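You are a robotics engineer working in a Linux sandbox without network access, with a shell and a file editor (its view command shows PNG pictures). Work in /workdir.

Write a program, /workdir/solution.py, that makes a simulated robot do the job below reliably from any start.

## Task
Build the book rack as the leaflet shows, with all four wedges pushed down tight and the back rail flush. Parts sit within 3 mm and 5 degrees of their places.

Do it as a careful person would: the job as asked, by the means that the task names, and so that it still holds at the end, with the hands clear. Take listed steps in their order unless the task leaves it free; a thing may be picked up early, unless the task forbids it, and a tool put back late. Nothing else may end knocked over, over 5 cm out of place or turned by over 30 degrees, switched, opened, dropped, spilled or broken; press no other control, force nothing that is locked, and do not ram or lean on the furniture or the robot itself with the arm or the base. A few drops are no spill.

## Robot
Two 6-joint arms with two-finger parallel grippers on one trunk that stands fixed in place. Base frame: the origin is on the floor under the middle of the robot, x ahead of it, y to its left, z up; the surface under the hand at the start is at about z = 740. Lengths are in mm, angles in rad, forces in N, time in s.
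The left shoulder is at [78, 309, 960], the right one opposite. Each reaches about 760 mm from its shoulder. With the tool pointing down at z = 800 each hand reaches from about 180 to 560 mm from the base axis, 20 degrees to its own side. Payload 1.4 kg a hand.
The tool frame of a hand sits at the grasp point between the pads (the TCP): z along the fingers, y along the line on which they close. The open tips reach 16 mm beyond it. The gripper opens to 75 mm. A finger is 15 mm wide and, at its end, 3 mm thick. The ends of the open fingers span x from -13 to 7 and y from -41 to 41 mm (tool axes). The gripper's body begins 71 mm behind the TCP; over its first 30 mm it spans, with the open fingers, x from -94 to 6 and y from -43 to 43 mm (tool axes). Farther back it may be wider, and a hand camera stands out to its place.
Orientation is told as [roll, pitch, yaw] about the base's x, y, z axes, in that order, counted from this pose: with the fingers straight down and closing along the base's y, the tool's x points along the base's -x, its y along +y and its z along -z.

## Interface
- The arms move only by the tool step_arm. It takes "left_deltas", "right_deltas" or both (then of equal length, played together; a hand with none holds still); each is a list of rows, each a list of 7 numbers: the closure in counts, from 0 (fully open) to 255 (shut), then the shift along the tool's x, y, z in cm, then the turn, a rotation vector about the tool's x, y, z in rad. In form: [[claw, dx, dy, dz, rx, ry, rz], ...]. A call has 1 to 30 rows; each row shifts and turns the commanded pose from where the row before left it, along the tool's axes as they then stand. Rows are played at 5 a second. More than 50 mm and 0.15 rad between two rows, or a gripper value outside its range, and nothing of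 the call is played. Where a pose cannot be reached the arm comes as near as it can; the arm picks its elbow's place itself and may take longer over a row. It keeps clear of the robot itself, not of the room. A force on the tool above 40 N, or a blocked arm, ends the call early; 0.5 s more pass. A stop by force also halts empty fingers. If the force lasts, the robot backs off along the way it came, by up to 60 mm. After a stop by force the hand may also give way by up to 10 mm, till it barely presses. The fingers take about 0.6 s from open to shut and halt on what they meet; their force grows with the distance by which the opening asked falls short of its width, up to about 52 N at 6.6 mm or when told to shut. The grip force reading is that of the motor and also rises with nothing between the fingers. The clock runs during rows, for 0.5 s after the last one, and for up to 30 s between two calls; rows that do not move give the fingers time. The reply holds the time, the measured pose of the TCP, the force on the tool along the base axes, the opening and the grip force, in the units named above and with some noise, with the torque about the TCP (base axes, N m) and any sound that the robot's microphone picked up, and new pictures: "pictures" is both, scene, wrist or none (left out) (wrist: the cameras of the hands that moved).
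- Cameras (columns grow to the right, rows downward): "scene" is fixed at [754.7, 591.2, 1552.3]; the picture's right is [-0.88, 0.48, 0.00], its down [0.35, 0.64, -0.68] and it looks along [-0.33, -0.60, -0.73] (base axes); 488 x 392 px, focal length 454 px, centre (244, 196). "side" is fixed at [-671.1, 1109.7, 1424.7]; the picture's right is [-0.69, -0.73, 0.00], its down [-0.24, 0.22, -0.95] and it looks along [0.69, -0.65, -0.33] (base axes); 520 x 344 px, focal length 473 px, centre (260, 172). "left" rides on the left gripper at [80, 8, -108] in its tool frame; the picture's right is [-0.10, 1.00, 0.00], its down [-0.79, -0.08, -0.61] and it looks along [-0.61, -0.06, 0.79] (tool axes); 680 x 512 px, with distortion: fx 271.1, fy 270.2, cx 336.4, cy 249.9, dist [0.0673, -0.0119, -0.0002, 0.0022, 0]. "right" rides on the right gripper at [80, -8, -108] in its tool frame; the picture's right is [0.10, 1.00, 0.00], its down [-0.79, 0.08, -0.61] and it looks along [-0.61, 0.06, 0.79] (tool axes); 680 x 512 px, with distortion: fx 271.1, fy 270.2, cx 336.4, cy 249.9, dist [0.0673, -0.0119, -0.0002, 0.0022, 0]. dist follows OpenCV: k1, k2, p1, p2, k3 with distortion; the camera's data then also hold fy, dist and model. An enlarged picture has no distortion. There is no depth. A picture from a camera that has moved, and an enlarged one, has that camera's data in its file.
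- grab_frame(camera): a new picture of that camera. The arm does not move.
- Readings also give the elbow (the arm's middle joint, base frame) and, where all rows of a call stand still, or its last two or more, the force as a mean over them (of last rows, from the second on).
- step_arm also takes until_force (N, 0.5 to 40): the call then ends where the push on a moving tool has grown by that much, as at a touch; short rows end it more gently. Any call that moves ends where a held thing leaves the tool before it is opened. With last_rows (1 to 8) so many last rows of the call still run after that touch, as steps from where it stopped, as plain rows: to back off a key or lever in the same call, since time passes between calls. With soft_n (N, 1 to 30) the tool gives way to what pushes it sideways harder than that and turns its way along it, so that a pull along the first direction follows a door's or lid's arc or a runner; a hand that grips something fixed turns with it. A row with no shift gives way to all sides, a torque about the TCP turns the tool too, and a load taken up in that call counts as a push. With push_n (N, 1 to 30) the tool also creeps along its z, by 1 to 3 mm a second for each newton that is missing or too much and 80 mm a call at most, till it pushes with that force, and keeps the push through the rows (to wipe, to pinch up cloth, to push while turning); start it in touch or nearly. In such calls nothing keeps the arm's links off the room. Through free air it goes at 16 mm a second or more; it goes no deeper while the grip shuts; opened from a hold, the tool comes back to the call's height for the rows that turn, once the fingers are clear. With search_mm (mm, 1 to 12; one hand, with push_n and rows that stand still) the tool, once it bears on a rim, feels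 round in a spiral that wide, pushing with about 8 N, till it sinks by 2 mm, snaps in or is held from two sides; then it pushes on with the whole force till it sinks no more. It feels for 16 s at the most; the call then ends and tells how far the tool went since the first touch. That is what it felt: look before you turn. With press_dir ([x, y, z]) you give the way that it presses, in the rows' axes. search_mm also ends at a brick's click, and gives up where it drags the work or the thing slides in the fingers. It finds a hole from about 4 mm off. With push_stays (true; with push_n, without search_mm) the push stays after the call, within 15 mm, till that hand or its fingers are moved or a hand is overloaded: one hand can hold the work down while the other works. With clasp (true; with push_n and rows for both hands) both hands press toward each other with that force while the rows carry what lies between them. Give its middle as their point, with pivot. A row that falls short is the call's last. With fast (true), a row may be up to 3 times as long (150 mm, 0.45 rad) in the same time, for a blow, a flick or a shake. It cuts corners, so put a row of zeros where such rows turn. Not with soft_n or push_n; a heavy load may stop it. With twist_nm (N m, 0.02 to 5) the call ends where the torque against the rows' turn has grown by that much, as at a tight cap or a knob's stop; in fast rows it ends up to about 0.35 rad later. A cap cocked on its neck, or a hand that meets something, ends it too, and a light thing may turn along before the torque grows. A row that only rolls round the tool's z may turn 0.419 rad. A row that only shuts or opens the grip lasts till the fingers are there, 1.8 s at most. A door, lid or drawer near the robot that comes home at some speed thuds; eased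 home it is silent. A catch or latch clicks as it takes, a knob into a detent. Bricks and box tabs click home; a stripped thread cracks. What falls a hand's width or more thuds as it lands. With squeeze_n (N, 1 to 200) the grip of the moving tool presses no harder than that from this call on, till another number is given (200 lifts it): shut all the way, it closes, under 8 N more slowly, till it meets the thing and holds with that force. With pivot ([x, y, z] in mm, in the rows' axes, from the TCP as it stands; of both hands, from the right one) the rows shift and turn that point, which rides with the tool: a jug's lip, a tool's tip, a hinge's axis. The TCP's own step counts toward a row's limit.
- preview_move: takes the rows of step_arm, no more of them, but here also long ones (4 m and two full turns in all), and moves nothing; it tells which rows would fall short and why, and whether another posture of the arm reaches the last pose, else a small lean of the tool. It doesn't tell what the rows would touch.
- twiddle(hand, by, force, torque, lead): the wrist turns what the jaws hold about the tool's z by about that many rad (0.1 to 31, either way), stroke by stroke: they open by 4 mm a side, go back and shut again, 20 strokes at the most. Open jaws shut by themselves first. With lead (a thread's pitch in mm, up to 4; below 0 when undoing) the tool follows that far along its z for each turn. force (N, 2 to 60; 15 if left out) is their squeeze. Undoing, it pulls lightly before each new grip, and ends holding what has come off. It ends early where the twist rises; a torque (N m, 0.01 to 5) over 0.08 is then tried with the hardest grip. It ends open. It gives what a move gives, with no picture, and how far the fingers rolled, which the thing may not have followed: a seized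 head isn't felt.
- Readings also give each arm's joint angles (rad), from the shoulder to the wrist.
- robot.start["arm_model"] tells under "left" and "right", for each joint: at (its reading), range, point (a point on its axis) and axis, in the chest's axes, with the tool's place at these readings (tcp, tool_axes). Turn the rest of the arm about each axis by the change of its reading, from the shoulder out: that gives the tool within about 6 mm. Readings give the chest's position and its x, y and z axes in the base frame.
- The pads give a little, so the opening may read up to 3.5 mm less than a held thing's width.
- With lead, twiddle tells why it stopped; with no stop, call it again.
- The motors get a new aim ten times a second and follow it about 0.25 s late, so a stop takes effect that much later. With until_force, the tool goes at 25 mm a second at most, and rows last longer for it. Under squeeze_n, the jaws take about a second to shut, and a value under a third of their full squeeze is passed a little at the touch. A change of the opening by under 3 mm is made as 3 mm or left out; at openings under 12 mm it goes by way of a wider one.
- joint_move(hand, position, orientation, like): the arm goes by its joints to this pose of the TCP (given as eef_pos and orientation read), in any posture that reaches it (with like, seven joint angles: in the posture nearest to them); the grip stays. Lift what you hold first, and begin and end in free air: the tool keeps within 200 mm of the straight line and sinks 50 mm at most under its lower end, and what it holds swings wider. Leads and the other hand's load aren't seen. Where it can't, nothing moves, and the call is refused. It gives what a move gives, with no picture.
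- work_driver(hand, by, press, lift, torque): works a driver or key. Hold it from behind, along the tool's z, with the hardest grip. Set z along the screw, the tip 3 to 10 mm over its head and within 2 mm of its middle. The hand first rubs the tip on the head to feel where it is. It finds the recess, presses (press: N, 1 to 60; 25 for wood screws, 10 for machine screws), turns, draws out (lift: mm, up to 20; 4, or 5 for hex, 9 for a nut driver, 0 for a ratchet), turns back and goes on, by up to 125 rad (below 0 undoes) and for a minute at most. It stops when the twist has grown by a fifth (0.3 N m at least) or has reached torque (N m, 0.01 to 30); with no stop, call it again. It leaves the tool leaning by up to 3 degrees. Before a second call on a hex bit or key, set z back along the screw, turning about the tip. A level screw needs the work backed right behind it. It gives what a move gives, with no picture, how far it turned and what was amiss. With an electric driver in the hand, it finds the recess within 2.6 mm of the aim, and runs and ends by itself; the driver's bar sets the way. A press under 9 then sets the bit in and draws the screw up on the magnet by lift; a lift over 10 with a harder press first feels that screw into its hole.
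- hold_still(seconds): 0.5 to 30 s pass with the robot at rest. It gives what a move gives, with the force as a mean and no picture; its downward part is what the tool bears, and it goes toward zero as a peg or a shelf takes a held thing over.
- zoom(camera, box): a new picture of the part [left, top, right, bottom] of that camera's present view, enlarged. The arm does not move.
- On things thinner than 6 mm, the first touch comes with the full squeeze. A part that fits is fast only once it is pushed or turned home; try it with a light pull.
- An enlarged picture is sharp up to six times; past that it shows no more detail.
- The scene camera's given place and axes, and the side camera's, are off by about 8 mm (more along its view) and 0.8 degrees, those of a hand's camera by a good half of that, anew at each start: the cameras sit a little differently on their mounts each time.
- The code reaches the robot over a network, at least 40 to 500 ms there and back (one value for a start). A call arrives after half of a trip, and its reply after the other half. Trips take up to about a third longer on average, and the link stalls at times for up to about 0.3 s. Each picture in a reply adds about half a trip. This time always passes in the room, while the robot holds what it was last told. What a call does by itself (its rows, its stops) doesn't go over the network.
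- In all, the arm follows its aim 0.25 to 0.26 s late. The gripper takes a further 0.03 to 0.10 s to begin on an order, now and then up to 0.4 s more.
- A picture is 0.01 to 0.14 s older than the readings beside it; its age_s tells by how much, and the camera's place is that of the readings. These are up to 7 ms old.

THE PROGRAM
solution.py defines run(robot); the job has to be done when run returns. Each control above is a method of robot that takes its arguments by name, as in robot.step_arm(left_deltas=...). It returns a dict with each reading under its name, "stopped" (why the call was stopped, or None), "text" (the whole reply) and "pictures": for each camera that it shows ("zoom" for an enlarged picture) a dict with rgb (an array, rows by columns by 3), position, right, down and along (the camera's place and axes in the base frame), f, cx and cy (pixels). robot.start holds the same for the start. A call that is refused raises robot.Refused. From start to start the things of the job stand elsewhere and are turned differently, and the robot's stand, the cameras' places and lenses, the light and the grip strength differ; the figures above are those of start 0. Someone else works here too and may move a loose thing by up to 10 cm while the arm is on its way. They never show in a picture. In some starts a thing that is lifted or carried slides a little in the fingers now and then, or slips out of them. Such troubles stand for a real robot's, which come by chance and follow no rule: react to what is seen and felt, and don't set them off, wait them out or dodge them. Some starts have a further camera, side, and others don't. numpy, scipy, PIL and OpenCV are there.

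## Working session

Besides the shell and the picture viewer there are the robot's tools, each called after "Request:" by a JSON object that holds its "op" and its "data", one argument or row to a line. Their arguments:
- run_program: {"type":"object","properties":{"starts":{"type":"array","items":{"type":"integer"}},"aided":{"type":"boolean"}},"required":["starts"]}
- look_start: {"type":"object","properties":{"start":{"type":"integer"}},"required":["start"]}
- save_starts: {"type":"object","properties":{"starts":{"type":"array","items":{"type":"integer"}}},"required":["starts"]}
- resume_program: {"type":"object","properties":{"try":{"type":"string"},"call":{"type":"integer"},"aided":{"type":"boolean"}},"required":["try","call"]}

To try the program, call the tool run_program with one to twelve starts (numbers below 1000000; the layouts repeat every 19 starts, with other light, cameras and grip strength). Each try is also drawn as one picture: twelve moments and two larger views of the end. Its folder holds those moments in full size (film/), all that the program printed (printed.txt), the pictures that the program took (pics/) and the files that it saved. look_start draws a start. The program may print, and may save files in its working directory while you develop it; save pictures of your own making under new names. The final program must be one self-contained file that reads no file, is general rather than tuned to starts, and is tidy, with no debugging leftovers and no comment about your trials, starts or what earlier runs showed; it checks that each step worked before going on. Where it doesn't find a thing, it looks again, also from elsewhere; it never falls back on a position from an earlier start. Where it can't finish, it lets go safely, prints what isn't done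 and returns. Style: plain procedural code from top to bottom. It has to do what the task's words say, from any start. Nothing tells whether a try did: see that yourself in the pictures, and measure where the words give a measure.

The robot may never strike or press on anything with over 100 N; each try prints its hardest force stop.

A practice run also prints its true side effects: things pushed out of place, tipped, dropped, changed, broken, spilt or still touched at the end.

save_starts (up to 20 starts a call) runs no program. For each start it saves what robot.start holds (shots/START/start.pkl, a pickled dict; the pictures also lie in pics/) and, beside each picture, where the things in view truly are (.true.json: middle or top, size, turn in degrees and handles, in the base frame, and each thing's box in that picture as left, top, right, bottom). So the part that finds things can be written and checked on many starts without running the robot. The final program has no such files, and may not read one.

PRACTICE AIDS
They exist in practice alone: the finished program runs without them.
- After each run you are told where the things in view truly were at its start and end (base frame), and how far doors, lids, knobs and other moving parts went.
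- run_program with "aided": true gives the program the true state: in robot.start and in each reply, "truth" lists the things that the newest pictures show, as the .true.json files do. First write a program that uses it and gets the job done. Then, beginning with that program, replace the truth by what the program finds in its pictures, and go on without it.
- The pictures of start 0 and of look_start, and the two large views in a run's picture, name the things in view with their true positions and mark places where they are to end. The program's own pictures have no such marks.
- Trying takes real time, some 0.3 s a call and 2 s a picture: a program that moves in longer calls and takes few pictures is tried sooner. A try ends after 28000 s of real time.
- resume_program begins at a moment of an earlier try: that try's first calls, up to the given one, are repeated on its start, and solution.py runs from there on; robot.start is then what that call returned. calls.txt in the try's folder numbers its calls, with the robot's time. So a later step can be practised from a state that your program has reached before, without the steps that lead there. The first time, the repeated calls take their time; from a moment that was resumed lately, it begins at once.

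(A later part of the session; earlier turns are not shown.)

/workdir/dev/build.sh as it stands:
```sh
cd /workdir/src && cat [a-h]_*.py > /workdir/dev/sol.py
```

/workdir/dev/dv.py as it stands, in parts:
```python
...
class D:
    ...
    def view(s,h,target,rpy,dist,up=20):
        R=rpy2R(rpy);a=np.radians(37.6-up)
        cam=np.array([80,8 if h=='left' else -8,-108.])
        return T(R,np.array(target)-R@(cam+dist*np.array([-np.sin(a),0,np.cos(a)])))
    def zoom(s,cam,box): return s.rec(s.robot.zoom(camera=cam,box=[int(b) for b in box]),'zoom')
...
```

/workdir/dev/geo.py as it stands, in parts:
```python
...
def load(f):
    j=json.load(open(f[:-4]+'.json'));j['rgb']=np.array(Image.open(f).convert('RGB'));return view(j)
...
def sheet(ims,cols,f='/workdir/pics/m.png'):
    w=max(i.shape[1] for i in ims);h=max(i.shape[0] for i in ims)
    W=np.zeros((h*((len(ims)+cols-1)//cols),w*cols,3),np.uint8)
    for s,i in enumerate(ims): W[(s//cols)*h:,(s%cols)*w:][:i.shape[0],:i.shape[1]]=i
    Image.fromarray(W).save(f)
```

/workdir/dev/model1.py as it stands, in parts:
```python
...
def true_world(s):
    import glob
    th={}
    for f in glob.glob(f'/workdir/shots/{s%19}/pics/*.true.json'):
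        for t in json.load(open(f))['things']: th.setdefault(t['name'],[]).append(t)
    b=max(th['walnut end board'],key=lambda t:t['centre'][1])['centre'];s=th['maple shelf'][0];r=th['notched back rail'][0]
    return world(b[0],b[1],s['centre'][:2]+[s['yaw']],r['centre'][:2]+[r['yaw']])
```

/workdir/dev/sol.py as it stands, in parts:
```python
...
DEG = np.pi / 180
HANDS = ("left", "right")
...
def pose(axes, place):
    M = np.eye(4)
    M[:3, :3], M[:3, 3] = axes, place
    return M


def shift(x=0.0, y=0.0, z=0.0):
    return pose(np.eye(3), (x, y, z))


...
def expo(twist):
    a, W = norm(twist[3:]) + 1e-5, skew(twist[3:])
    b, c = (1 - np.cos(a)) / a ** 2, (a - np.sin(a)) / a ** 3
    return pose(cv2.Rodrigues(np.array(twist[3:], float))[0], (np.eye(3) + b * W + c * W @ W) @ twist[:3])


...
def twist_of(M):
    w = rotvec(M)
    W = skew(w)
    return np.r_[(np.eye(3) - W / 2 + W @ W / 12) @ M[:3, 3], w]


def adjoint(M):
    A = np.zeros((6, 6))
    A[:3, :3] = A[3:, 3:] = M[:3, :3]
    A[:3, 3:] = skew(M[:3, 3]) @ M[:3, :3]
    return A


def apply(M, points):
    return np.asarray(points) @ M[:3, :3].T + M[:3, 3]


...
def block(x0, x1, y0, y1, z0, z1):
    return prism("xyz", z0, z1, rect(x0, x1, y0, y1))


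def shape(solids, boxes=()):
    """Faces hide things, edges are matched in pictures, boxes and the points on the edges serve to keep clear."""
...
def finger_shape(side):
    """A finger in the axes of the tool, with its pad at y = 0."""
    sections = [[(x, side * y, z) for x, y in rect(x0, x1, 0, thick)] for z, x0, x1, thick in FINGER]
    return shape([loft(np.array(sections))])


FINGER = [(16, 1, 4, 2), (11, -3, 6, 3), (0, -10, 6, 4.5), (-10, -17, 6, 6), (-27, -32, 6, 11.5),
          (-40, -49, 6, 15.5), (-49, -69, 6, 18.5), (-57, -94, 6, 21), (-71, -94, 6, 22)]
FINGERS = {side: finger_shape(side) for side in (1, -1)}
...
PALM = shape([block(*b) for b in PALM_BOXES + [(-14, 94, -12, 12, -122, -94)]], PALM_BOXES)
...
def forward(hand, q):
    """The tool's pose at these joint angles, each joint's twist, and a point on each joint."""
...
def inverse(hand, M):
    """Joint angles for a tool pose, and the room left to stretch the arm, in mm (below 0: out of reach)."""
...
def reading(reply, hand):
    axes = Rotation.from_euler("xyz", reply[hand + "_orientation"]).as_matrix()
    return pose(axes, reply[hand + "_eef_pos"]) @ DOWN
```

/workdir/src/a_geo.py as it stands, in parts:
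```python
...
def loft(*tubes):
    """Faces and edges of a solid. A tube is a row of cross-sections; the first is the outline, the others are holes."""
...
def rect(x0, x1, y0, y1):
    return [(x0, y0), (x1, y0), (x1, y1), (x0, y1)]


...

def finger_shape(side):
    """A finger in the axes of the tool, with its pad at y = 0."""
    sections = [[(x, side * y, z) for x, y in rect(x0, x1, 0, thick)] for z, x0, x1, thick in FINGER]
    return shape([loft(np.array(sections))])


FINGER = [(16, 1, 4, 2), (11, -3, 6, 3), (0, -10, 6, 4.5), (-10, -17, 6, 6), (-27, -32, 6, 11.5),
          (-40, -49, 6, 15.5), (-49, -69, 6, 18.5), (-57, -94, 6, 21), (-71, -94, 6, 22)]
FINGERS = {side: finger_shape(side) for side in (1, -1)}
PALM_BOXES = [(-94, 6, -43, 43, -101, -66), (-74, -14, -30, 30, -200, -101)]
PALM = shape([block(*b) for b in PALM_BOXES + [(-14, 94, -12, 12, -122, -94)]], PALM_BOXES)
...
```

```bash
cd /workdir/src && cat > c_filter.py <<'E'
# ---------------------------------------------------------------- what is known of the world
# Every thing has six unknowns: a pose on its parent, or for an arm the errors of its joint readings.

things = {}
arms = {}
session = {}


def spread(x, y, z, rx, ry, rz):
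    """A covariance from standard deviations in mm and degrees."""
    return np.diag([x, y, z, rx * DEG, ry * DEG, rz * DEG]) ** 2


def believe(name, cov, **facts):
    """Enters a thing or replaces what is known of it."""
    if name not in things:
        things[name] = {"at": slice(6 * len(things), 6 * len(things) + 6), "parent": None, "shape": None}
        session["cov"] = np.pad(session["cov"], (0, 6))
    things[name].update(facts)
    at = things[name]["at"]
    session["cov"][at, :] = session["cov"][:, at] = 0
    session["cov"][at, at] = cov


def doubt(name, cov, keep=1.0):
    """Adds doubt to a thing, after scaling the old doubt down to this share."""
    at = things[name]["at"]
    session["cov"][at, :] *= keep
    session["cov"][:, at] *= keep
    session["cov"][at, at] += cov


def frame(name):
    """A thing's pose in the room, and how its twist there depends on the unknowns."""
    if name is None:
        return np.eye(4), np.zeros((6, len(session["cov"])))
    if name in HANDS:
        base, J = frame(name + " base")
        M, twists, _ = forward(name, arms[name]["q"] + joint_error(name))
        J[:, things[name + " offset"]["at"]] = J[:, things[name + " slack"]["at"]] = adjoint(base) @ twists
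        return base @ M, J
    M, J = frame(things[name]["parent"])
    M = M @ things[name]["pose"]
    J[:, things[name]["at"]] = adjoint(M)
    return M, J


def where(name):
    return frame(name)[0]


def joint_error(hand):
    return things[hand + " offset"]["angles"] + things[hand + " slack"]["angles"]


def relative(name, origin):
    """A thing's pose as seen from another, and how its own twist depends on the unknowns."""
    (M, J), (C, K) = frame(name), frame(origin)
    return inv(C) @ M, adjoint(inv(M)) @ (J - K)


def correct(name, origin, best, information):
    """Kalman update: the thing stands at this pose as seen from the origin, on evidence of this weight."""
    J = relative(name, origin)[1]
    PJ = session["cov"] @ J.T
    S = J @ PJ
    for _ in range(2):
        step = PJ @ solve(S, twist_of(inv(relative(name, origin)[0]) @ best))
        for t in things.values():
            if "angles" in t:
                t["angles"] = t["angles"] + step[t["at"]]
            else:
                t["pose"] = t["pose"] @ expo(step[t["at"]])
    cov = session["cov"] - PJ @ solve(np.eye(6) + information @ S, information) @ PJ.T
    session["cov"] = (cov + cov.T) / 2


SLACK = np.diag(np.array([0.2, 0.12, 0.15, 0.2, 0.2, 0.2]) * DEG) ** 2


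def note(reply):
    """Takes in the readings of a reply. The farther an arm has moved, the less is left of its passing errors."""
    session["reply"] = reply
    for hand, arm in arms.items():
        q = inverse(hand, reading(reply, hand))[0]
        keep = np.exp(-norm(q - arm["q"]) / 0.5 - 0.15 * min(1, norm(q - arm["q"]) / 0.01))
        things[hand + " slack"]["angles"] *= keep
        doubt(hand + " slack", SLACK * (1 - keep ** 2), keep)
        arm["q"], arm["opening"] = q, reply[hand + "_opening"]
    return reply


def camera_pose(picture):
    u, _, v = np.linalg.svd(np.c_[picture["right"], picture["down"], picture["along"]])
    return pose(u @ v, picture["position"])


def begin(robot):
    """Sets up the arms and cameras from the first readings."""
    things.clear()
    arms.clear()
    start = robot.start
    session.update(robot=robot, cov=np.zeros((0, 0)), dice=np.random.default_rng(0), lenses={})
    for hand in HANDS:
        tool = reading(start, hand)
        arms[hand] = {"q": inverse(hand, tool)[0], "command": tool, "claw": 0, "holds": None,
                      "way": np.zeros(6), "lead": np.outer([-1, 1], [0.45, 1.4, 1.2, 1.2, 1.1, 0.8]) * DEG}
        arms[hand]["aim"] = arms[hand]["q"]
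        believe(hand + " base", spread(8, 8, 8, 0.4, 0.4, 0.4), pose=np.eye(4))
        believe(hand + " offset", np.diag(np.array([0.8, 0.8, 0.8, 3.5, 2, 2]) * DEG) ** 2, angles=np.zeros(6))
        believe(hand + " slack", SLACK, angles=np.zeros(6))
        mount = inv(tool) @ camera_pose(start["pictures"][hand])
        believe(hand + " camera", spread(4, 4, 6, 0.5, 0.5, 0.5), parent=hand, pose=mount)
    for name, picture in start["pictures"].items():
        session["lenses"][name] = {key: picture[key] for key in ("f", "cx", "cy")} | {"size": picture["rgb"].shape[1::-1]}
        if name not in HANDS:
            believe(name + " camera", spread(7, 7, 11, 0.7, 0.7, 0.7), pose=camera_pose(picture))
    note(start)


E
cat > d_vision.py <<'E'
# ---------------------------------------------------------------- seeing

TONES = np.array([[1 / 3, 1 / 3, 1 / 3], [1.73, -1.73, 0], [1, 1, -2]], np.float32)


def view_of(camera, picture):
    """A picture without distortion, as brightness, red against green and yellow against blue."""
    K = np.array([[picture["f"], 0, picture["cx"] - 0.5], [0, picture.get("fy", picture["f"]), picture["cy"] - 0.5], [0, 0, 1]])
    rgb = np.ascontiguousarray(picture["rgb"])
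    if "dist" in picture:
        rgb = cv2.undistort(rgb, K, np.array(picture["dist"], float))
    tones = np.log(rgb.astype(np.float32) + 12) @ TONES.T
    return {"camera": camera + " camera", "rgb": rgb, "K": K, "tones": cv2.GaussianBlur(tones, (0, 0), 0.8), "slopes": {}}


def project(view, P):
    return P[..., :2] / np.maximum(P[..., 2:], 1) * np.diag(view["K"])[:2] + view["K"][:2, 2]


def across(view, P, D):
    """The unit normals, in the picture, of edges through the points P along D."""
    d = project(view, P + D) - project(view, P)
    return d[..., ::-1] * (-1, 1) / (norm(d, axis=-1, keepdims=True) + 1e-9)


def lookup(image, U):
    """The image's values at these pixels; zero outside of it."""
    flat = U.reshape(-1, U.shape[-2], 2).astype(np.float32)
    values = np.concatenate([cv2.remap(image, flat[i:i + 30000], None, cv2.INTER_LINEAR) for i in range(0, len(flat), 30000)])
    return values.reshape(U.shape[:-1] + image.shape[2:])


def robot_solids(hand):
    """Fingers, palm and rough links of an arm, as shapes with their poses."""
    tool = where(hand)
    solids = [(FINGERS[s], tool @ shift(y=s * arms[hand]["opening"] / 2)) for s in (1, -1)] + [(PALM, tool)]
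    joints = apply(where(hand + " base"), forward(hand, arms[hand]["q"] + joint_error(hand))[2])
    for a, b in zip(joints[1:4], [joints[2], joints[3], apply(tool, (-44, 0, -166))]):
        along = (b - a) / norm(b - a)
        side = np.cross(along, joints[2] - joints[0] + (1, 0, 0))
        side /= norm(side)
        solids.append((LINK, pose(np.c_[side, np.cross(along, side), along * norm(b - a) / 100], a)))
    return solids


LINK = shape([block(-45, 45, -45, 45, -15, 115)], [(-45, 45, -45, 45, -15, 115)])


def nearness(view, solids):
    """One over the depth of the nearest of these solids, at each pixel."""
    height, width = view["rgb"].shape[:2]
    K, camera = view["K"], inv(where(view["camera"]))
    near = np.zeros((height, width), np.float32)
    xs, ys = (np.arange(width) - K[0, 2]) / K[0, 0], (np.arange(height) - K[1, 2]) / K[1, 1]
    for solid, M in solids:
        M = camera @ M
        for loops, normal in solid["faces"]:
            normal = M[:3, :3] @ normal
            level = normal @ apply(M, loops[0][0])
            if level > -1e-3:
                continue
            loops = [apply(M, loop) for loop in loops]
            if loops[0][:, 2].min() < 10:
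                continue
            U = [project(view, loop) for loop in loops]
            (x0, y0), (x1, y1) = np.maximum(U[0].min(0), 0).astype(int), np.minimum(U[0].max(0) + 2, (width, height)).astype(int)
            if x1 > x0 and y1 > y0:
                inside = np.zeros((y1 - y0, x1 - x0), np.uint8)
                cv2.fillPoly(inside, [np.round((u - (x0, y0)) * 16).astype(np.int32) for u in U], 1, shift=4)
                plane = (normal[0] * xs[x0:x1] + normal[1] * ys[y0:y1, None] + normal[2]) / level
                near[y0:y1, x0:x1] = np.maximum(near[y0:y1, x0:x1], np.minimum(plane, 1 / loops[0][:, 2].min()) * inside)
    return near


def parts():
    return [name for name, t in things.items() if t["shape"] is not None]


def marks_on(solid, counts):
    """Points spread over a shape's edges, so many on each, with the edge's direction, faces and number."""
    E = solid["edges"]
    edge = np.repeat(np.arange(len(E)), counts)
    share = (np.arange(len(edge)) - np.repeat(np.cumsum(counts) - counts, counts) + 0.5) / counts[edge]
    along = (E[:, 1] - E[:, 0])[edge]
    return {"point": E[edge, 0] + along * share[:, None], "along": along / norm(along, axis=1, keepdims=True),
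            "faces": E[edge, 2:], "edge": edge}


def pick(marks, chosen):
    return {key: values[chosen] for key, values in marks.items()}


def visible_marks(view, solid, M, near):
    """The marks on the outlines and creases of a shape at M, in the camera's axes, that nothing hides."""
    E = solid["edges"]
    A, B = apply(M, E[:, 0]), apply(M, E[:, 1])
    front = np.einsum("efi,ei->ef", E[:, 2:] @ M[:3, :3].T, A) < 0
    shows = (front[:, 0] != front[:, 1]) | (front[:, 0] & (np.sum(E[:, 2] * E[:, 3], 1) < 0.6))
    shows &= np.minimum(A[:, 2], B[:, 2]) > 20
    marks = marks_on(solid, np.minimum(norm(project(view, A) - project(view, B), axis=1) / 6 + 0.3, 150).astype(int) * shows)
    P = apply(M, marks["point"])
    U = np.round(project(view, P)).astype(int)
    inside = (U > 4).all(1) & (U < np.array(near.shape[::-1]) - 5).all(1)
    U = U * inside[:, None]
    return pick(marks, inside & (near[U[:, 1], U[:, 0]] < 1 / (P[:, 2] - 1.5)))


def edge_score(view, marks, poses, blur):
    """For each pose in the camera's axes, how strongly the picture shows edges where the marks fall."""
    if blur not in view["slopes"]:
        tones = cv2.GaussianBlur(view["tones"], (0, 0), blur)
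        gx, gy = cv2.Sobel(tones, -1, 1, 0) * blur, cv2.Sobel(tones, -1, 0, 1) * blur
        view["slopes"][blur] = np.dstack([(gx * gx).sum(2), 2 * (gx * gy).sum(2), (gy * gy).sum(2)]) * (view["robot"] == 0)[..., None]
    scores = []
    for i in range(0, len(poses), 1000):
        axes, place = poses[i:i + 1000, :3, :3].transpose(0, 2, 1), poses[i:i + 1000, None, :3, 3]
        P = marks["point"] @ axes + place
        N, T = across(view, P, marks["along"] @ axes), lookup(view["slopes"][blur], project(view, P))
        slope = np.sqrt(np.abs(T[..., 0] * N[..., 0] ** 2 + T[..., 1] * N[..., 0] * N[..., 1] + T[..., 2] * N[..., 1] ** 2))
        front = np.minimum(*[np.sum(marks["faces"][:, k] @ axes * P, 2) for k in (0, 1)]) < 0
        scores.append((np.minimum(slope, 1.5) * front).sum(1))
    return np.concatenate(scores)


def scatter(poses, cov, count):
    """Random poses round these."""
    dice = session["dice"]
    twists = dice.multivariate_normal(np.zeros(6), cov, count, method="eigh", check_valid="ignore")
    steps = np.tile(np.eye(4), (count, 1, 1))
    steps[:, :3, :3] = Rotation.from_rotvec(twists[:, 3:]).as_matrix()
    steps[:, :3, 3] = twists[:, :3] + np.cross(twists[:, 3:], twists[:, :3]) / 2
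    return np.concatenate([poses, poses[dice.integers(len(poses), size=count)] @ steps])


def climb(view, marks, poses, cov, blurs):
    """The best pose among these and ever closer random ones round the best."""
    marks = pick(marks, session["dice"].permutation(len(marks["edge"]))[:160])
    for blur in blurs:
        poses = poses[np.argsort(-edge_score(view, marks, poses, blur))[:12]]
        cov = cov / 7
        best, poses = poses[0], scatter(poses, cov, 700)
    return best


def nearest_edges(view, U, N, reach):
    """How far along its normal each mark lies from the likeliest edge within reach, and that edge's strength."""
    steps = np.arange(-reach - 2, reach + 3)
    grid = U[:, None, None] + N[:, None, None] * steps[:, None] + (N[:, ::-1] * (-1, 1))[:, None, None] * np.array([-2, 0, 2])[:, None, None]
    line = lookup(view["tones"], grid).mean(1)
    slope = norm(line[:, 2:] - line[:, :-2], axis=2)
    before, here, after = slope[:, :-2], slope[:, 1:-1], slope[:, 2:]
    merit = np.sqrt(here) * (here >= after) * (here > before) * np.exp(-(steps[2:-2] / reach) ** 2)
    at = np.arange(len(U)), merit.argmax(1)
    fine = 0.5 * (before[at] - after[at]) / np.minimum(before[at] - 2 * here[at] + after[at], -1e-6)
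    return steps[2:-2][at[1]] + np.clip(fine, -0.5, 0.5), here[at] * (merit[at] > 0)


def pixel_rates(view, marks, M):
    """The marks' pixels and normals, and how far a twist of the thing moves each along its normal."""
    P = apply(M, marks["point"])
    N, f = across(view, P, marks["along"] @ M[:3, :3].T), view["K"][0, 0]
    rate = (np.c_[N, -np.sum(N * P[:, :2], 1) / P[:, 2]] * f / P[:, 2:]) @ M[:3, :3]
    return project(view, P), N, np.c_[rate, np.cross(marks["point"], rate)], f / P[:, 2]


def snap(view, marks, M, expected, cov):
    """Draws a pose onto the picture's edges. Gives it, the weight of the evidence and the share of marks that fit."""
    alike = 1 + 0.3 * (np.bincount(marks["edge"])[marks["edge"]] - 1)
    for reach in (6, 5, 4, 3, 3, 3):
        U, N, rates, scale = pixel_rates(view, marks, M)
        miss, strength = nearest_edges(view, U, N, reach)
        weight = np.clip(strength / 0.15, 0, 1) / (1 + (3 * miss / reach) ** 2) ** 2 / (0.3 ** 2 + (0.2 * scale) ** 2) / alike
        information = rates.T @ (rates * weight[:, None])
        pull = cov @ rates.T @ (weight * miss) - twist_of(inv(expected) @ M)
        M = M @ expo(solve(np.eye(6) + cov @ information, pull))
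    return M, information, np.mean((np.abs(miss) < 1 + 0.3 * scale) & (strength > 0.07))


def match(view, name, solid=None, offset=np.eye(4)):
    """Fits one part in a view and corrects the filter. Gives the share of its edges that fit, or None if it is out of sight."""
    solid, camera = things[name]["shape"], where(view["camera"])
    expected, J = relative(name, view["camera"])
    cov = J @ session["cov"] @ J.T
    others = np.maximum(view["robot"], nearness(view, [(things[n]["shape"], where(n)) for n in parts() if n != name]))

    def marks_at(M):
        return visible_marks(view, solid, M, np.maximum(others, cv2.erode(nearness(view, [(solid, camera @ M)]), None)))

    M, marks = expected, marks_at(expected)
    if len(marks["edge"]) < 10:
        return None
    rates = pixel_rates(view, marks, M)[2]
    blur = np.sqrt(np.percentile(np.sum(rates @ cov * rates, 1), 90))
    if blur > 2:
        M = climb(view, marks, scatter(M[None], cov * 1.5, 5000 if blur > 8 else 1200), cov, (3, 2, 1.2, 1.2) if blur > 8 else (1.2,) * 3)
        marks = marks_at(M)
        if len(marks["edge"]) < 10:
            return None
    M, information, fit = snap(view, marks, M, expected, cov)
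    step = twist_of(inv(expected) @ M)
    if step @ solve(cov, step) > 60:
        fit = 0.0
    view["log"].append((name, len(marks["edge"]), round(blur, 1), round(fit, 2), round(step @ solve(cov, step))))
    if fit > GOOD_FIT:
        correct(name, view["camera"], M, information)
    return fit


GOOD_FIT = 0.5


def mask_robot(view):
    view["robot"] = cv2.dilate(nearness(view, robot_solids("left") + robot_solids("right")), None, iterations=3)
    view["log"] = []


E
sh /workdir/dev/build.sh; cd /workdir/dev; cat > fing.py <<'E'
import sol
from sol import *
import pickle,json,glob,geo
from PIL import Image
np.set_printoptions(precision=2,suppress=True,linewidth=170)
log,st=pickle.load(open('../runs/010_start8/log.pkl','rb'))
zs=[l for l in log if l['tag']=='zoom'][:8];fs=sorted(glob.glob('../runs/010_start8/pics/*zoom.png'))[:8]
V=[]
for i,(l,f) in enumerate(zip(zs,fs)):
    h=HANDS[i//4];p=dict(l['pics']['zoom'],rgb=np.array(Image.open(f).convert('RGB')))
    v=view_of(h,p);v['mount']=inv(reading(l,h))@camera_pose(p);v['op']=l[h+'_opening'];v['h']=i//4;V.append(v);print(v['op'],v['mount'][:3,3])
F0=np.array(FINGER,float)
def render(v,F,x,over=False):
    sol.FINGER=F;C=v['mount']@expo(x);sol.where=lambda n:C
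    so=[(finger_shape(s),shift(y=s*v['op']/2)) for s in(1,-1)]
    near=cv2.erode(nearness(v,so),None);out=[]
    for sh,M in so:
        m=visible_marks(v,sh,inv(C)@M,near);E=sh['edges'][m['edge']]
        m['s']=norm(m['point']-E[:,0],axis=1)/norm(E[:,1]-E[:,0],axis=1)
        P=apply(inv(C)@M,m['point']);fr=np.einsum('efi,ei->ef',m['faces']@(inv(C)@M)[:3,:3].T,P)<0;m['sil']=fr[:,0]!=fr[:,1]
        out.append(m)
    return out
def pix(v,F,x,ms):
    sol.FINGER=F;C=v['mount']@expo(x);U=[];N=[]
    for s,m in zip((1,-1),ms):
        E=FS(F,s)[m['edge']];M=inv(C)@shift(y=s*v['op']/2);P=apply(M,E[:,0]+(E[:,1]-E[:,0])*m['s'][:,None])
        U.append(project(v,P));N.append(across(v,P,m['along']@M[:3,:3].T))
    return np.vstack(U),np.vstack(N)
cache={}
def FS(F,s):
    k=(F.tobytes(),s)
    if k not in cache: sol.FINGER=F;cache[k]=finger_shape(s)['edges']
    return cache[k]
sig=np.tile([3,3,.5,3.],(len(F0),1));sig[0]=[.01,2,2,1];sig[1,2]=1;sig[-1,0]=.01
sg=np.r_[sig.ravel(),np.tile([4,4,6,.009,.009,.009],2)];p0=np.r_[F0.ravel(),np.zeros(12)];p=p0.copy();nf=F0.size
un=lambda p,v:(p[:nf].reshape(-1,4),p[nf+6*v['h']:][:6])
for it,reach in enumerate((40,40,30,20,20,12,12,8,8,5,5,4,4)):
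    A=np.diag(1/sg**2);b=(p0-p)/sg**2;rs=[]
    for v in V:
        ms=render(v,*un(p,v));U,N=pix(v,*un(p,v),ms);miss,stn=nearest_edges(v,U,N,reach)
        w=np.clip(stn/.2,0,1)**2/(1+(2*miss/reach)**2)**2*.2;rs+=list(miss[stn>.2])
        Jm=np.zeros((len(U),len(p)))
        for i in list(range(nf if it>2 else 0))+list(range(nf+6*v['h'],nf+6*v['h']+6)):
            d=np.zeros(len(p));d[i]=sg[i]*.01;Jm[:,i]=np.sum((pix(v,*un(p+d,v),ms)[0]-U)*N,1)/d[i]
        A+=Jm.T@(Jm*w[:,None]);b+=Jm.T@(w*miss)
    p+=solve(A,b);print(reach,np.median(np.abs(rs)))
print(p[:nf].reshape(-1,4));print(p[nf:].reshape(2,6)*[1,1,1,57,57,57])
ims=[]
for v in (V[0],V[2],V[4],V[7]):
    im=(255*(v['rgb']/255)**.6).astype(np.uint8)
    for u in pix(v,*un(p,v),render(v,*un(p,v)))[0]: cv2.circle(im,tuple(np.round(u*16).astype(int)),12,(255,0,255),-1,cv2.LINE_AA,4)
    ims.append(im[150:])
geo.sheet(ims,2)
E
time python3 fing.py
```

```text
Traceback (most recent call last):
  File "/workdir/dev/fing.py", line 11, in <module>
    v=view_of(h,p);v['mount']=inv(reading(l,h))@camera_pose(p);v['op']=l[h+'_opening'];v['h']=i//4;V.append(v);print(v['op'],v['mount'][:3,3])
                                  ~~~~~~~^^^^^
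  File "/workdir/dev/sol.py", line 222, in reading
    axes = Rotation.from_euler("xyz", reply[hand + "_orientation"]).as_matrix()
                                      ~~~~~^^^^^^^^^^^^^^^^^^^^^^^
KeyError: 'left_orientation'

real	0m1.586s
user	0m0.977s
sys	0m0.322s
```

View /workdir/pics/m.png

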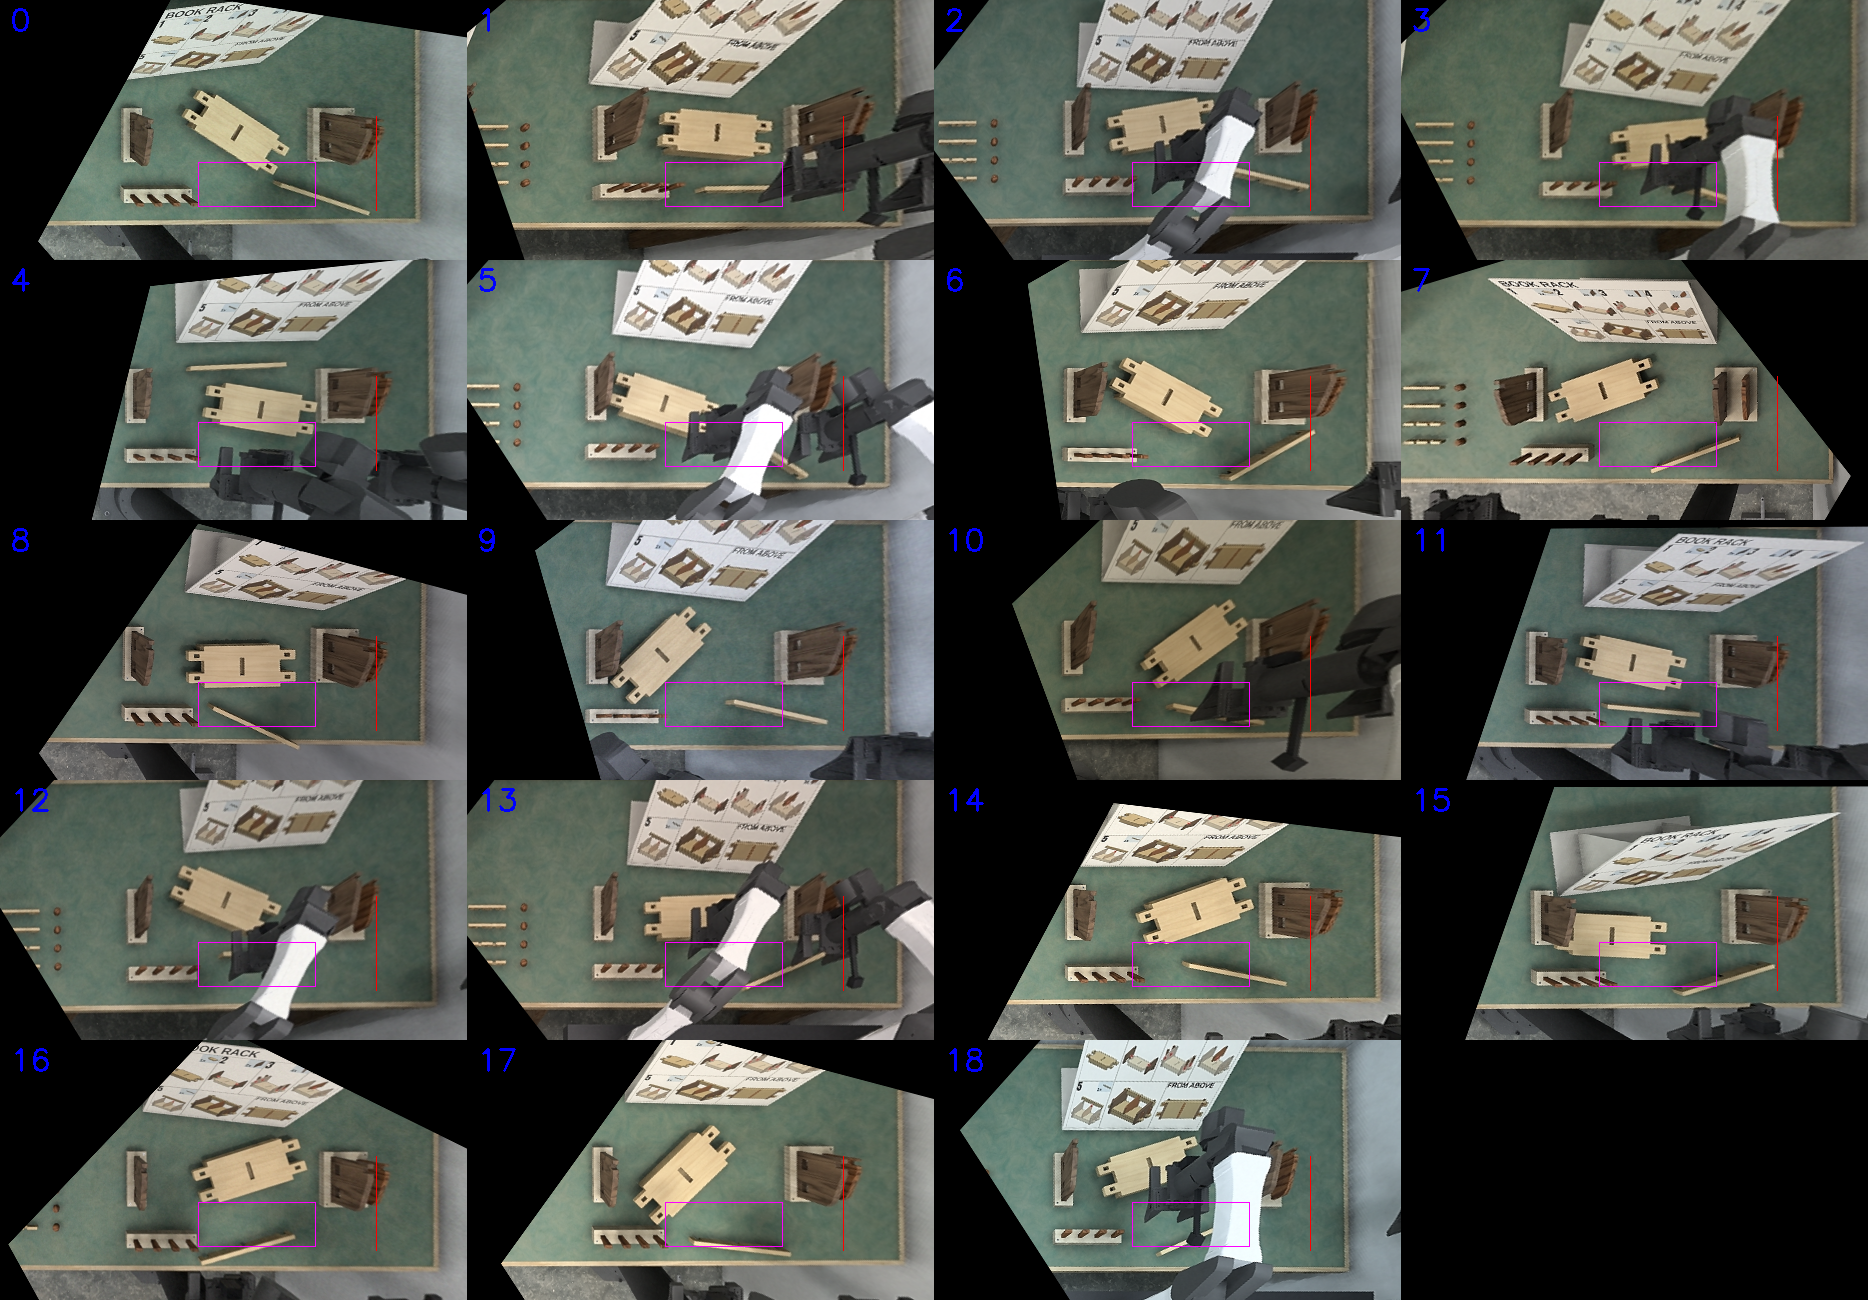

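```bash
cd /workdir/dev; python3 - <<'E'
import pickle,glob
for f in glob.glob('../runs/*/log.pkl'):
    try: log,st=pickle.load(open(f,'rb'))
    except Exception: continue
    for l in log:
        if l['tag'] in('grab','zoom'): print(f,l['tag'],list(l.keys()));break
E
python3 - <<'E'
s=open('/workdir/dev/fing.py').read()
s=s.replace("zs=[l for l in log if l['tag']=='zoom'][:8]","zs=[dict(log[i-1],pics=l['pics']) for i,l in enumerate(log) if l['tag']=='zoom'][:8]")
open('/workdir/dev/fing.py','w').write(s)
E
time python3 fing.py
```

```text
../runs/004_start9/log.pkl zoom ['stopped', '2.05 times; it has an f, cx and cy of its own', 'tag', 'cmd', 'pics']
../runs/010_start8/log.pkl zoom ['stopped', '2.63 times; it has an f, cx and cy of its own', 'tag', 'cmd', 'pics']
../runs/005_start0/log.pkl zoom ['stopped', '2.66 times; it has an f, cx and cy of its own', 'tag', 'cmd', 'pics']
75.0 [  79.66    8.26 -107.91]
37.0 [  79.48    8.1  -107.28]
15.0 [  79.5     7.92 -107.3 ]
0.0 [  79.5     7.92 -107.3 ]
75.0 [  79.96   -6.54 -107.52]
37.0 [  80.01   -6.43 -107.75]
15.0 [  79.91   -6.36 -107.84]
0.0 [  79.95   -6.63 -107.78]
40 10.51607397198677
40 4.934688962996006
30 3.930566657334566
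20 3.297469973564148
20 1.7821327149868011
12 1.486846685409546
12 1.402985543012619
8 1.3039955496788025
8 1.277087777853012
5 1.2037711590528488
5 1.1160646006464958
4 1.0864728540182114
4 1.046218141913414
[[ 16.     1.     4.     2.  ]
 [ 15.06  -6.77   4.07   2.67]
 [  2.63 -18.92   4.36   4.57]
 [-13.16 -28.14   5.08   6.16]
 [-25.24 -34.94   5.75  10.07]
 [-38.61 -48.92   6.78  14.74]
 [-47.48 -69.     7.12  18.02]
 [-58.38 -94.     7.9   21.57]
 [-71.   -94.     6.36  22.04]]
[[ 0.07  3.78 -6.15  2.14  0.47  0.45]
 [ 0.16  8.55 -2.72  1.12 -0.21  0.6 ]]
real	0m11.997s
user	0m10.940s
sys	0m0.501s
```

View /workdir/pics/m.png

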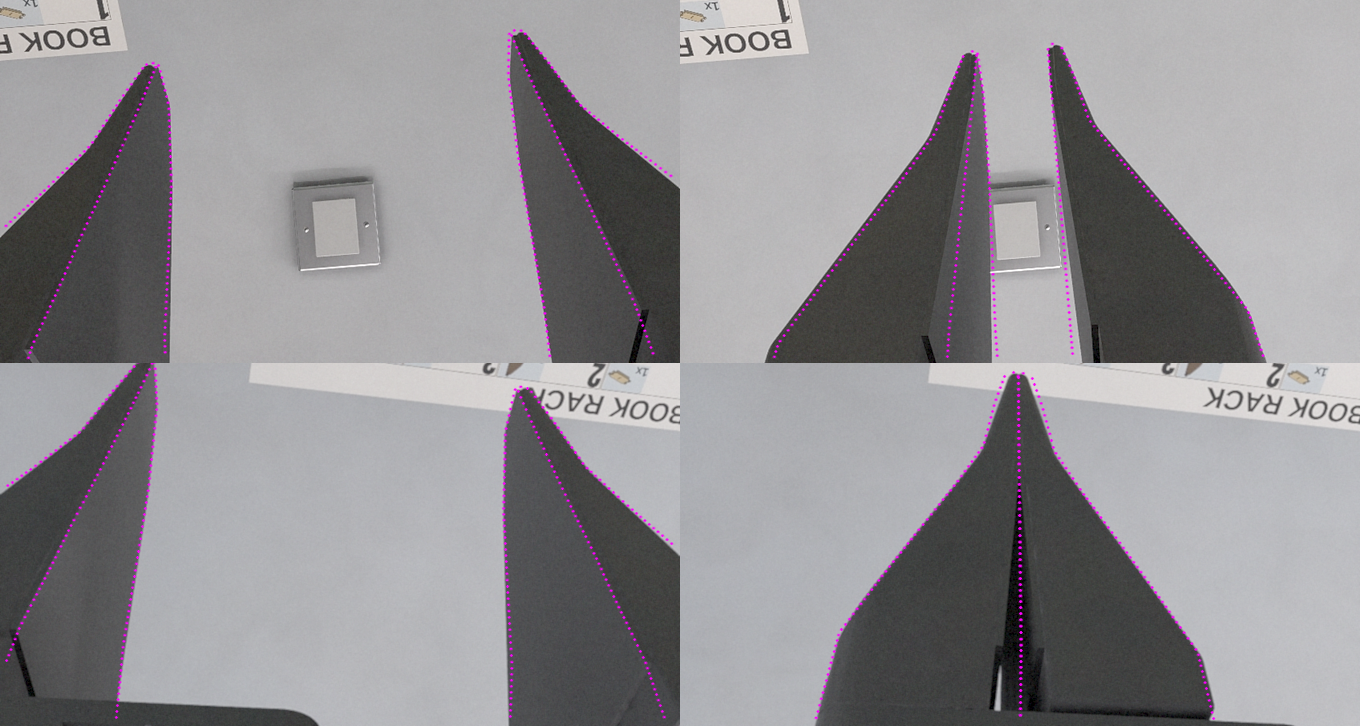

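```bash
cd /workdir/src; python3 - <<'E'
s=open('a_geo.py').read()
s=s.replace("rect(x0, x1, 0, thick)] for z, x0, x1, thick in FINGER]","rect(x0, x1, y0, y1)] for z, x0, x1, y0, y1 in FINGER]")
i=s.index("FINGER = [");j=s.index("FINGERS =")
s=s[:i]+"""FINGER = [(16, 1, 5, 0, 2), (9, -5, 6, 0, 3.3), (0, -11, 6, 0.3, 4.5), (-11, -18, 6, 0.7, 6), (-27, -32, 6, 1.2, 11.5),
          (-40, -49, 6, 1.7, 15.5), (-49, -69, 6, 2, 18.5), (-57, -94, 6, 2.3, 21), (-71, -94, 6, 2.7, 22)]
"""+s[j:]
open('a_geo.py','w').write(s)
s=open('../dev/fing.py').read()
s=s.replace("reshape(-1,4)","reshape(-1,5)").replace("sig=np.tile([3,3,.5,3.],(len(F0),1));sig[0]=[.01,2,2,1];sig[1,2]=1;sig[-1,0]=.01","sig=np.tile([1.5,2,.2,1,3.],(len(F0),1));sig[0]=[.01,2,1,.5,1];sig[1,2]=.5;sig[-1,0]=.01")
s=s.replace("(40,40,30,20,20,12,12,8,8,5,5,4,4)","(40,40,30,30,20,20,20,12,12,12,8,8,8,5,5,5,4,4,4)")
open('../dev/fing.py','w').write(s)
E
sh ../dev/build.sh; cd ../dev; python3 fing.py | tail -14
```

```text
4 0.5967852771282196
4 0.5341391563415527
4 0.5132704079151154
[[ 16.     1.62   3.26   1.04   2.01]
 [ 11.13  -5.14   6.07   0.02   2.71]
 [  0.6  -15.29   6.     0.02   4.69]
 [-11.97 -25.95   5.99   0.54   6.56]
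 [-22.62 -36.12   6.     1.23  10.12]
 [-40.83 -52.01   5.96   2.35  17.77]
 [-49.05 -69.     6.34   1.98  20.86]
 [-56.39 -94.     5.99   3.39  23.76]
 [-71.   -94.     5.98   2.27  23.98]]
[[  1.18   0.53 -10.27   0.69  -0.02   0.41]
 [ -0.31   5.87  -7.    -0.19   0.04   0.62]]
```

```bash
cd /workdir/dev; python3 - <<'E'
s=open('fing.py').read()
i=s.index("sig=np.tile")
s=s[:i]+'''
for s_ in range(19):
    st=pickle.load(open(f'/workdir/shots/{s_}/start.pkl','rb'))
    for k,h in enumerate(HANDS):
        v=view_of(h,st['pictures'][h]);v['mount']=inv(reading(st,h))@camera_pose(st['pictures'][h]);v['op']=75;v['h']=2+2*s_+k;V.append(v);v['wide']=1
for v in V:
    v['mount']=V[0 if v['h']%2==0 else 4]['mount'].copy();v['mount'][:3,3]=[80,8 if v['h']%2==0 else -7.5,-108]
F0=np.array([[16,1.6,4,.5,2],[11.1,-5,6,0,2.7],[.6,-13,6,0.1,4.7],[-12,-22,6,.54,6.5],[-22.6,-32,6,1.2,10.1],[-40.8,-52,6,2.2,17.7],[-49,-69,6,2.5,20.8],[-56.4,-94,6,3,23.7],[-71,-94,6,3,24]])
sig=np.tile([2,3,1,1,3.],(len(F0),1));sig[0]=[3,2,2,.5,1];sig[-1,0]=.01
nm=40;sg=np.r_[sig.ravel(),np.tile([4,4,6,.009,.009,.009],nm)];p0=np.r_[F0.ravel(),np.zeros(6*nm)];p=p0.copy();nf=F0.size
un=lambda p,v:(p[:nf].reshape(-1,5),p[nf+6*v['h']:][:6])
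p[nf:nf+12]=[1.18,.53,-10.27,.012,0,.007,-.31,5.87,-7,-.003,0,.011]
session['dice']=np.random.default_rng(0)
for v in V[8:]:
    ms=render(v,F0,np.zeros(6));v['robot']=np.zeros(v['rgb'].shape[:2])
    for sd,m in zip((1,-1),ms): m['point']=m['point']+[0,sd*37.5,0]
    m={k:np.concatenate([ms[0][k],ms[1][k]]) for k in ms[0]};m=pick(m,m['point'][:,2]>-45)
    M=inv(v['mount']);A=adjoint(inv(M));cov=A@spread(4,4,6,.5,.5,.5)@A.T
    M=climb(v,m,scatter(M[None],cov*1.5,4000),cov,(2,1.2,1.2));p[nf+6*v['h']:][:6]=twist_of(inv(v['mount'])@inv(M))
for it,reach in enumerate((8,8,6,6,5,5,4,4,4,3,3,3)):
    A=np.diag(1/sg**2);b=(p0-p)/sg**2;rs=[]
    for v in V:
        ms=render(v,*un(p,v));ms=[pick(m,m['point'][:,2]>-45) for m in ms];U,N=pix(v,*un(p,v),ms);miss,stn=nearest_edges(v,U,N,reach)
        w=np.clip(stn/.2,0,1)**2/(1+(2*miss/reach)**2)**2*.5;rs.append(np.median(np.abs(miss[stn>.2])))
        Jm=np.zeros((len(U),len(p)))
        for i in list(range(nf if it>1 else 0))+list(range(nf+6*v['h'],nf+6*v['h']+6)):
            d=np.zeros(len(p));d[i]=sg[i]*.01;Jm[:,i]=np.sum((pix(v,*un(p+d,v),ms)[0]-U)*N,1)/d[i]
        A+=Jm.T@(Jm*w[:,None]);b+=Jm.T@(w*miss)
    p+=solve(A,b)
print(np.array(rs))
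print(p[:nf].reshape(-1,5));X=p[nf:].reshape(-1,6)*[1,1,1,57,57,57];print(X[:2],X[18:20]);print(X.mean(0),X.std(0))
'''
open('fing2.py','w').write(s)
E
time python3 fing2.py | tail -20
```

```text
0.0 [  79.5     7.92 -107.3 ]
75.0 [  79.96   -6.54 -107.52]
37.0 [  80.01   -6.43 -107.75]
15.0 [  79.91   -6.36 -107.84]
0.0 [  79.95   -6.63 -107.78]
[0.08 0.08 0.11 2.12 0.11 0.08 0.09 1.37 0.07 0.09 0.19 0.08 0.07 0.08 0.18 0.06 0.13 0.12 0.1  0.09 0.11 0.15 0.1  0.1  0.07 0.13 0.1  0.1  0.08 0.12 0.12 0.15 0.07
 0.08 0.09 0.08 0.11 0.08 0.13 0.09 0.09 0.13 0.09 0.11 0.13 0.1 ]
[[ 15.92   1.52   5.23   0.46   2.2 ]
 [ 14.71  -4.81   5.97   0.07   2.88]
 [  0.9  -17.16   6.31   0.08   5.12]
 [-12.29 -28.96   6.38   0.85   7.45]
 [-20.47 -36.4    6.47   1.34  10.73]
 [-40.94 -54.78   6.47   2.6   19.38]
 [-49.17 -68.03   6.51   3.11  22.78]
 [-56.4  -94.     6.     3.    23.7 ]
 [-71.   -94.     6.     3.    24.  ]]
[[ 0.75 -3.42 -7.77 -0.12  0.19  0.37]
 [ 0.57  2.13 -4.49 -0.79  0.05  0.51]] [[ 1.07 -3.19 -7.44  0.11  0.04  0.35]
 [ 0.38  2.49 -4.06 -0.42  0.09  0.46]]
[ 0.19  0.42 -0.81 -0.   -0.03  0.11] [3.19 2.6  6.52 0.21 0.2  0.28]
real	1m0.154s
user	1m14.898s
sys	0m10.390s
```

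```bash
cd /workdir/src; python3 - <<'E'
s=open('a_geo.py').read()
i=s.index("def finger_shape");j=s.index("PALM_BOXES =")
s=s[:i]+'''def finger_solid(side, gap=0.0):
    """A finger in the axes of the tool, from its tip to its base."""
    sizes = [(15.92, 1.52, 5.23, 0.46, 2.2), (14.71, -4.81, 5.97, 0.07, 2.88), (0.9, -17.16, 6.31, 0.08, 5.12),
             (-12.29, -28.96, 6.38, 0.85, 7.45), (-20.47, -36.4, 6.47, 1.34, 10.73), (-40.94, -54.78, 6.47, 2.6, 19.38),
             (-49.17, -68.03, 6.51, 3.11, 22.78), (-57, -94, 6.5, 3.5, 23.7), (-71, -94, 6.5, 3.5, 24)]
    return loft(np.array([[(x, side * (y + gap / 2), z) for x, y in rect(*size)] for z, *size in sizes]))


FINGERS = {side: shape([finger_solid(side)]) for side in (1, -1)}
OPEN_FINGERS = shape([finger_solid(1, 75), finger_solid(-1, 75)])
OPEN_FINGERS["edges"] = OPEN_FINGERS["edges"][OPEN_FINGERS["edges"][:, :2, 2].min(1) > -45]
'''+s[j:]
open('a_geo.py','w').write(s)
E
sh ../dev/build.sh; cd ../dev; cat > col.py <<'E'
from sol import *
import pickle,model1
np.set_printoptions(precision=2,suppress=True,linewidth=200)
for s in range(19):
    st=pickle.load(open(f'/workdir/shots/{s}/start.pkl','rb'));W=model1.true_world(s)
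    for cam in('scene','left','right')[:1+2*(s%6==0)]:
        v=view_of(cam,st['pictures'][cam]);Ci=inv(camera_pose(st['pictures'][cam]));o=[]
        for M,p in((W[5][1],(-120,100,0)),(W[5][1],(100,-60,0)),(W[0][1],(0,60,39)),(W[2][1],(0,7.5,70))):
            u=project(v,apply(Ci@M,np.array([p])));o.append(lookup(cv2.blur(v['tones'],(5,5)),u)[0])
        T=v['tones'].reshape(-1,3);g=T[T[:,1]<np.percentile(T[:,1],15)]
        print(s,cam,np.median(g,0),*o)
E
python3 col.py
```

```text
0 scene [ 4.68 -0.36  0.05] [ 4.9  -0.33  0.07] [ 4.8  -0.36  0.05] [5.29 0.08 0.48] [4.28 0.21 0.53]
0 left [ 4.93 -0.26  0.13] [ 4.99 -0.26  0.13] [ 4.09 -0.01  0.11] [5.4  0.19 0.59] [ 4.1  -0.01  0.1 ]
0 right [ 4.77 -0.25  0.14] [4.96 0.1  0.42] [ 4.07 -0.01  0.03] [3.96 0.04 0.17] [4.61 0.29 0.56]
1 scene [ 4.7  -0.25  0.15] [ 4.84 -0.24  0.16] [ 4.49 -0.02  0.35] [5.21 0.23 0.62] [4.33 0.33 0.63]
2 scene [ 4.61 -0.3   0.01] [ 4.78 -0.25  0.04] [4.53 0.2  0.34] [5.15 0.17 0.48] [4.19 0.23 0.44]
3 scene [ 4.57 -0.27  0.19] [ 4.72 -0.25  0.21] [ 4.51 -0.14  0.27] [4.92 0.21 0.69] [4.94 0.09 0.38]
4 scene [ 4.64 -0.34 -0.  ] [0. 0. 0.] [ 4.7  -0.36 -0.02] [5.13 0.14 0.48] [4.5  0.21 0.44]
5 scene [ 4.87 -0.29  0.01] [ 5.   -0.26  0.04] [ 4.86 -0.32 -0.  ] [5.4  0.16 0.45] [4.74 0.28 0.42]
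6 scene [ 4.78 -0.27  0.12] [0. 0. 0.] [ 4.76 -0.35  0.06] [5.3  0.21 0.59] [4.3 0.3 0.6]
6 left [ 4.81 -0.27  0.13] [ 4.87 -0.26  0.15] [ 4.   -0.01  0.09] [5.34 0.19 0.58] [4.02 0.   0.12]
6 right [ 4.57 -0.33  0.04] [4.19 0.45 0.81] [ 3.8  -0.07 -0.04] [ 3.76 -0.07 -0.05] [3.84 0.27 0.63]
7 scene [ 4.7  -0.19  0.17] [ 4.98 -0.13  0.2 ] [ 4.8  -0.21  0.15] [5.21 0.26 0.63] [3.9  0.37 0.71]
8 scene [ 4.61 -0.23  0.06] [ 4.73 -0.22  0.05] [ 4.68 -0.22  0.06] [5.13 0.24 0.55] [4.2  0.33 0.52]
9 scene [ 4.72 -0.34 -0.11] [0. 0. 0.] [ 4.7  -0.05  0.09] [5.28 0.14 0.37] [4.36 0.27 0.37]
10 scene [ 4.46 -0.22  0.28] [0. 0. 0.] [4.04 0.35 0.75] [4.96 0.25 0.76] [4.1  0.34 0.74]
11 scene [ 4.61 -0.31 -0.05] [ 4.84 -0.29 -0.04] [ 4.63 -0.37 -0.1 ] [5.22 0.15 0.41] [4.27 0.27 0.41]
12 scene [ 4.59 -0.27  0.07] [ 4.76 -0.25  0.08] [ 4.53 -0.18  0.14] [5.12 0.21 0.54] [4.19 0.26 0.51]
12 left [ 4.79 -0.31 -0.02] [ 4.91 -0.31  0.01] [ 4.22 -0.02  0.08] [ 4.93 -0.09  0.23] [ 3.94 -0.03 -0.09]
12 right [ 4.62 -0.24  0.02] [0. 0. 0.] [4.99 0.14 0.41] [5.19 0.21 0.48] [0. 0. 0.]
13 scene [ 4.65 -0.2   0.15] [ 4.83 -0.18  0.16] [ 4.63 -0.2   0.15] [4.01 0.05 0.05] [4.3  0.33 0.58]
14 scene [ 4.75 -0.27  0.13] [ 5.04 -0.18  0.16] [ 4.79 -0.28  0.11] [5.32 0.21 0.61] [4.36 0.29 0.62]
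15 scene [ 4.63 -0.31  0.04] [ 4.89 -0.29  0.05] [ 4.68 -0.25  0.  ] [5.18 0.16 0.52] [4.41 0.26 0.53]
16 scene [ 4.63 -0.25  0.1 ] [ 4.84 -0.21  0.11] [ 4.69 -0.29  0.06] [5.23 0.21 0.56] [4.37 0.23 0.47]
17 scene [ 4.78 -0.26  0.14] [ 5.05 -0.19  0.14] [ 4.91 -0.24  0.14] [5.29 0.22 0.61] [4.51 0.27 0.58]
18 scene [ 4.78 -0.41 -0.06] [ 4.95 -0.33 -0.01] [ 4.77 -0.46 -0.07] [5.29 0.08 0.42] [4.68 0.16 0.32]
18 left [ 4.83 -0.39 -0.01] [ 5.   -0.36 -0.01] [ 4.83 -0.35  0.05] [ 4.17 -0.1   0.09] [4.85 0.15 0.38]
18 right [ 4.83 -0.27  0.11] [0. 0. 0.] [0. 0. 0.] [5.48 0.08 0.51] [0. 0. 0.]
```

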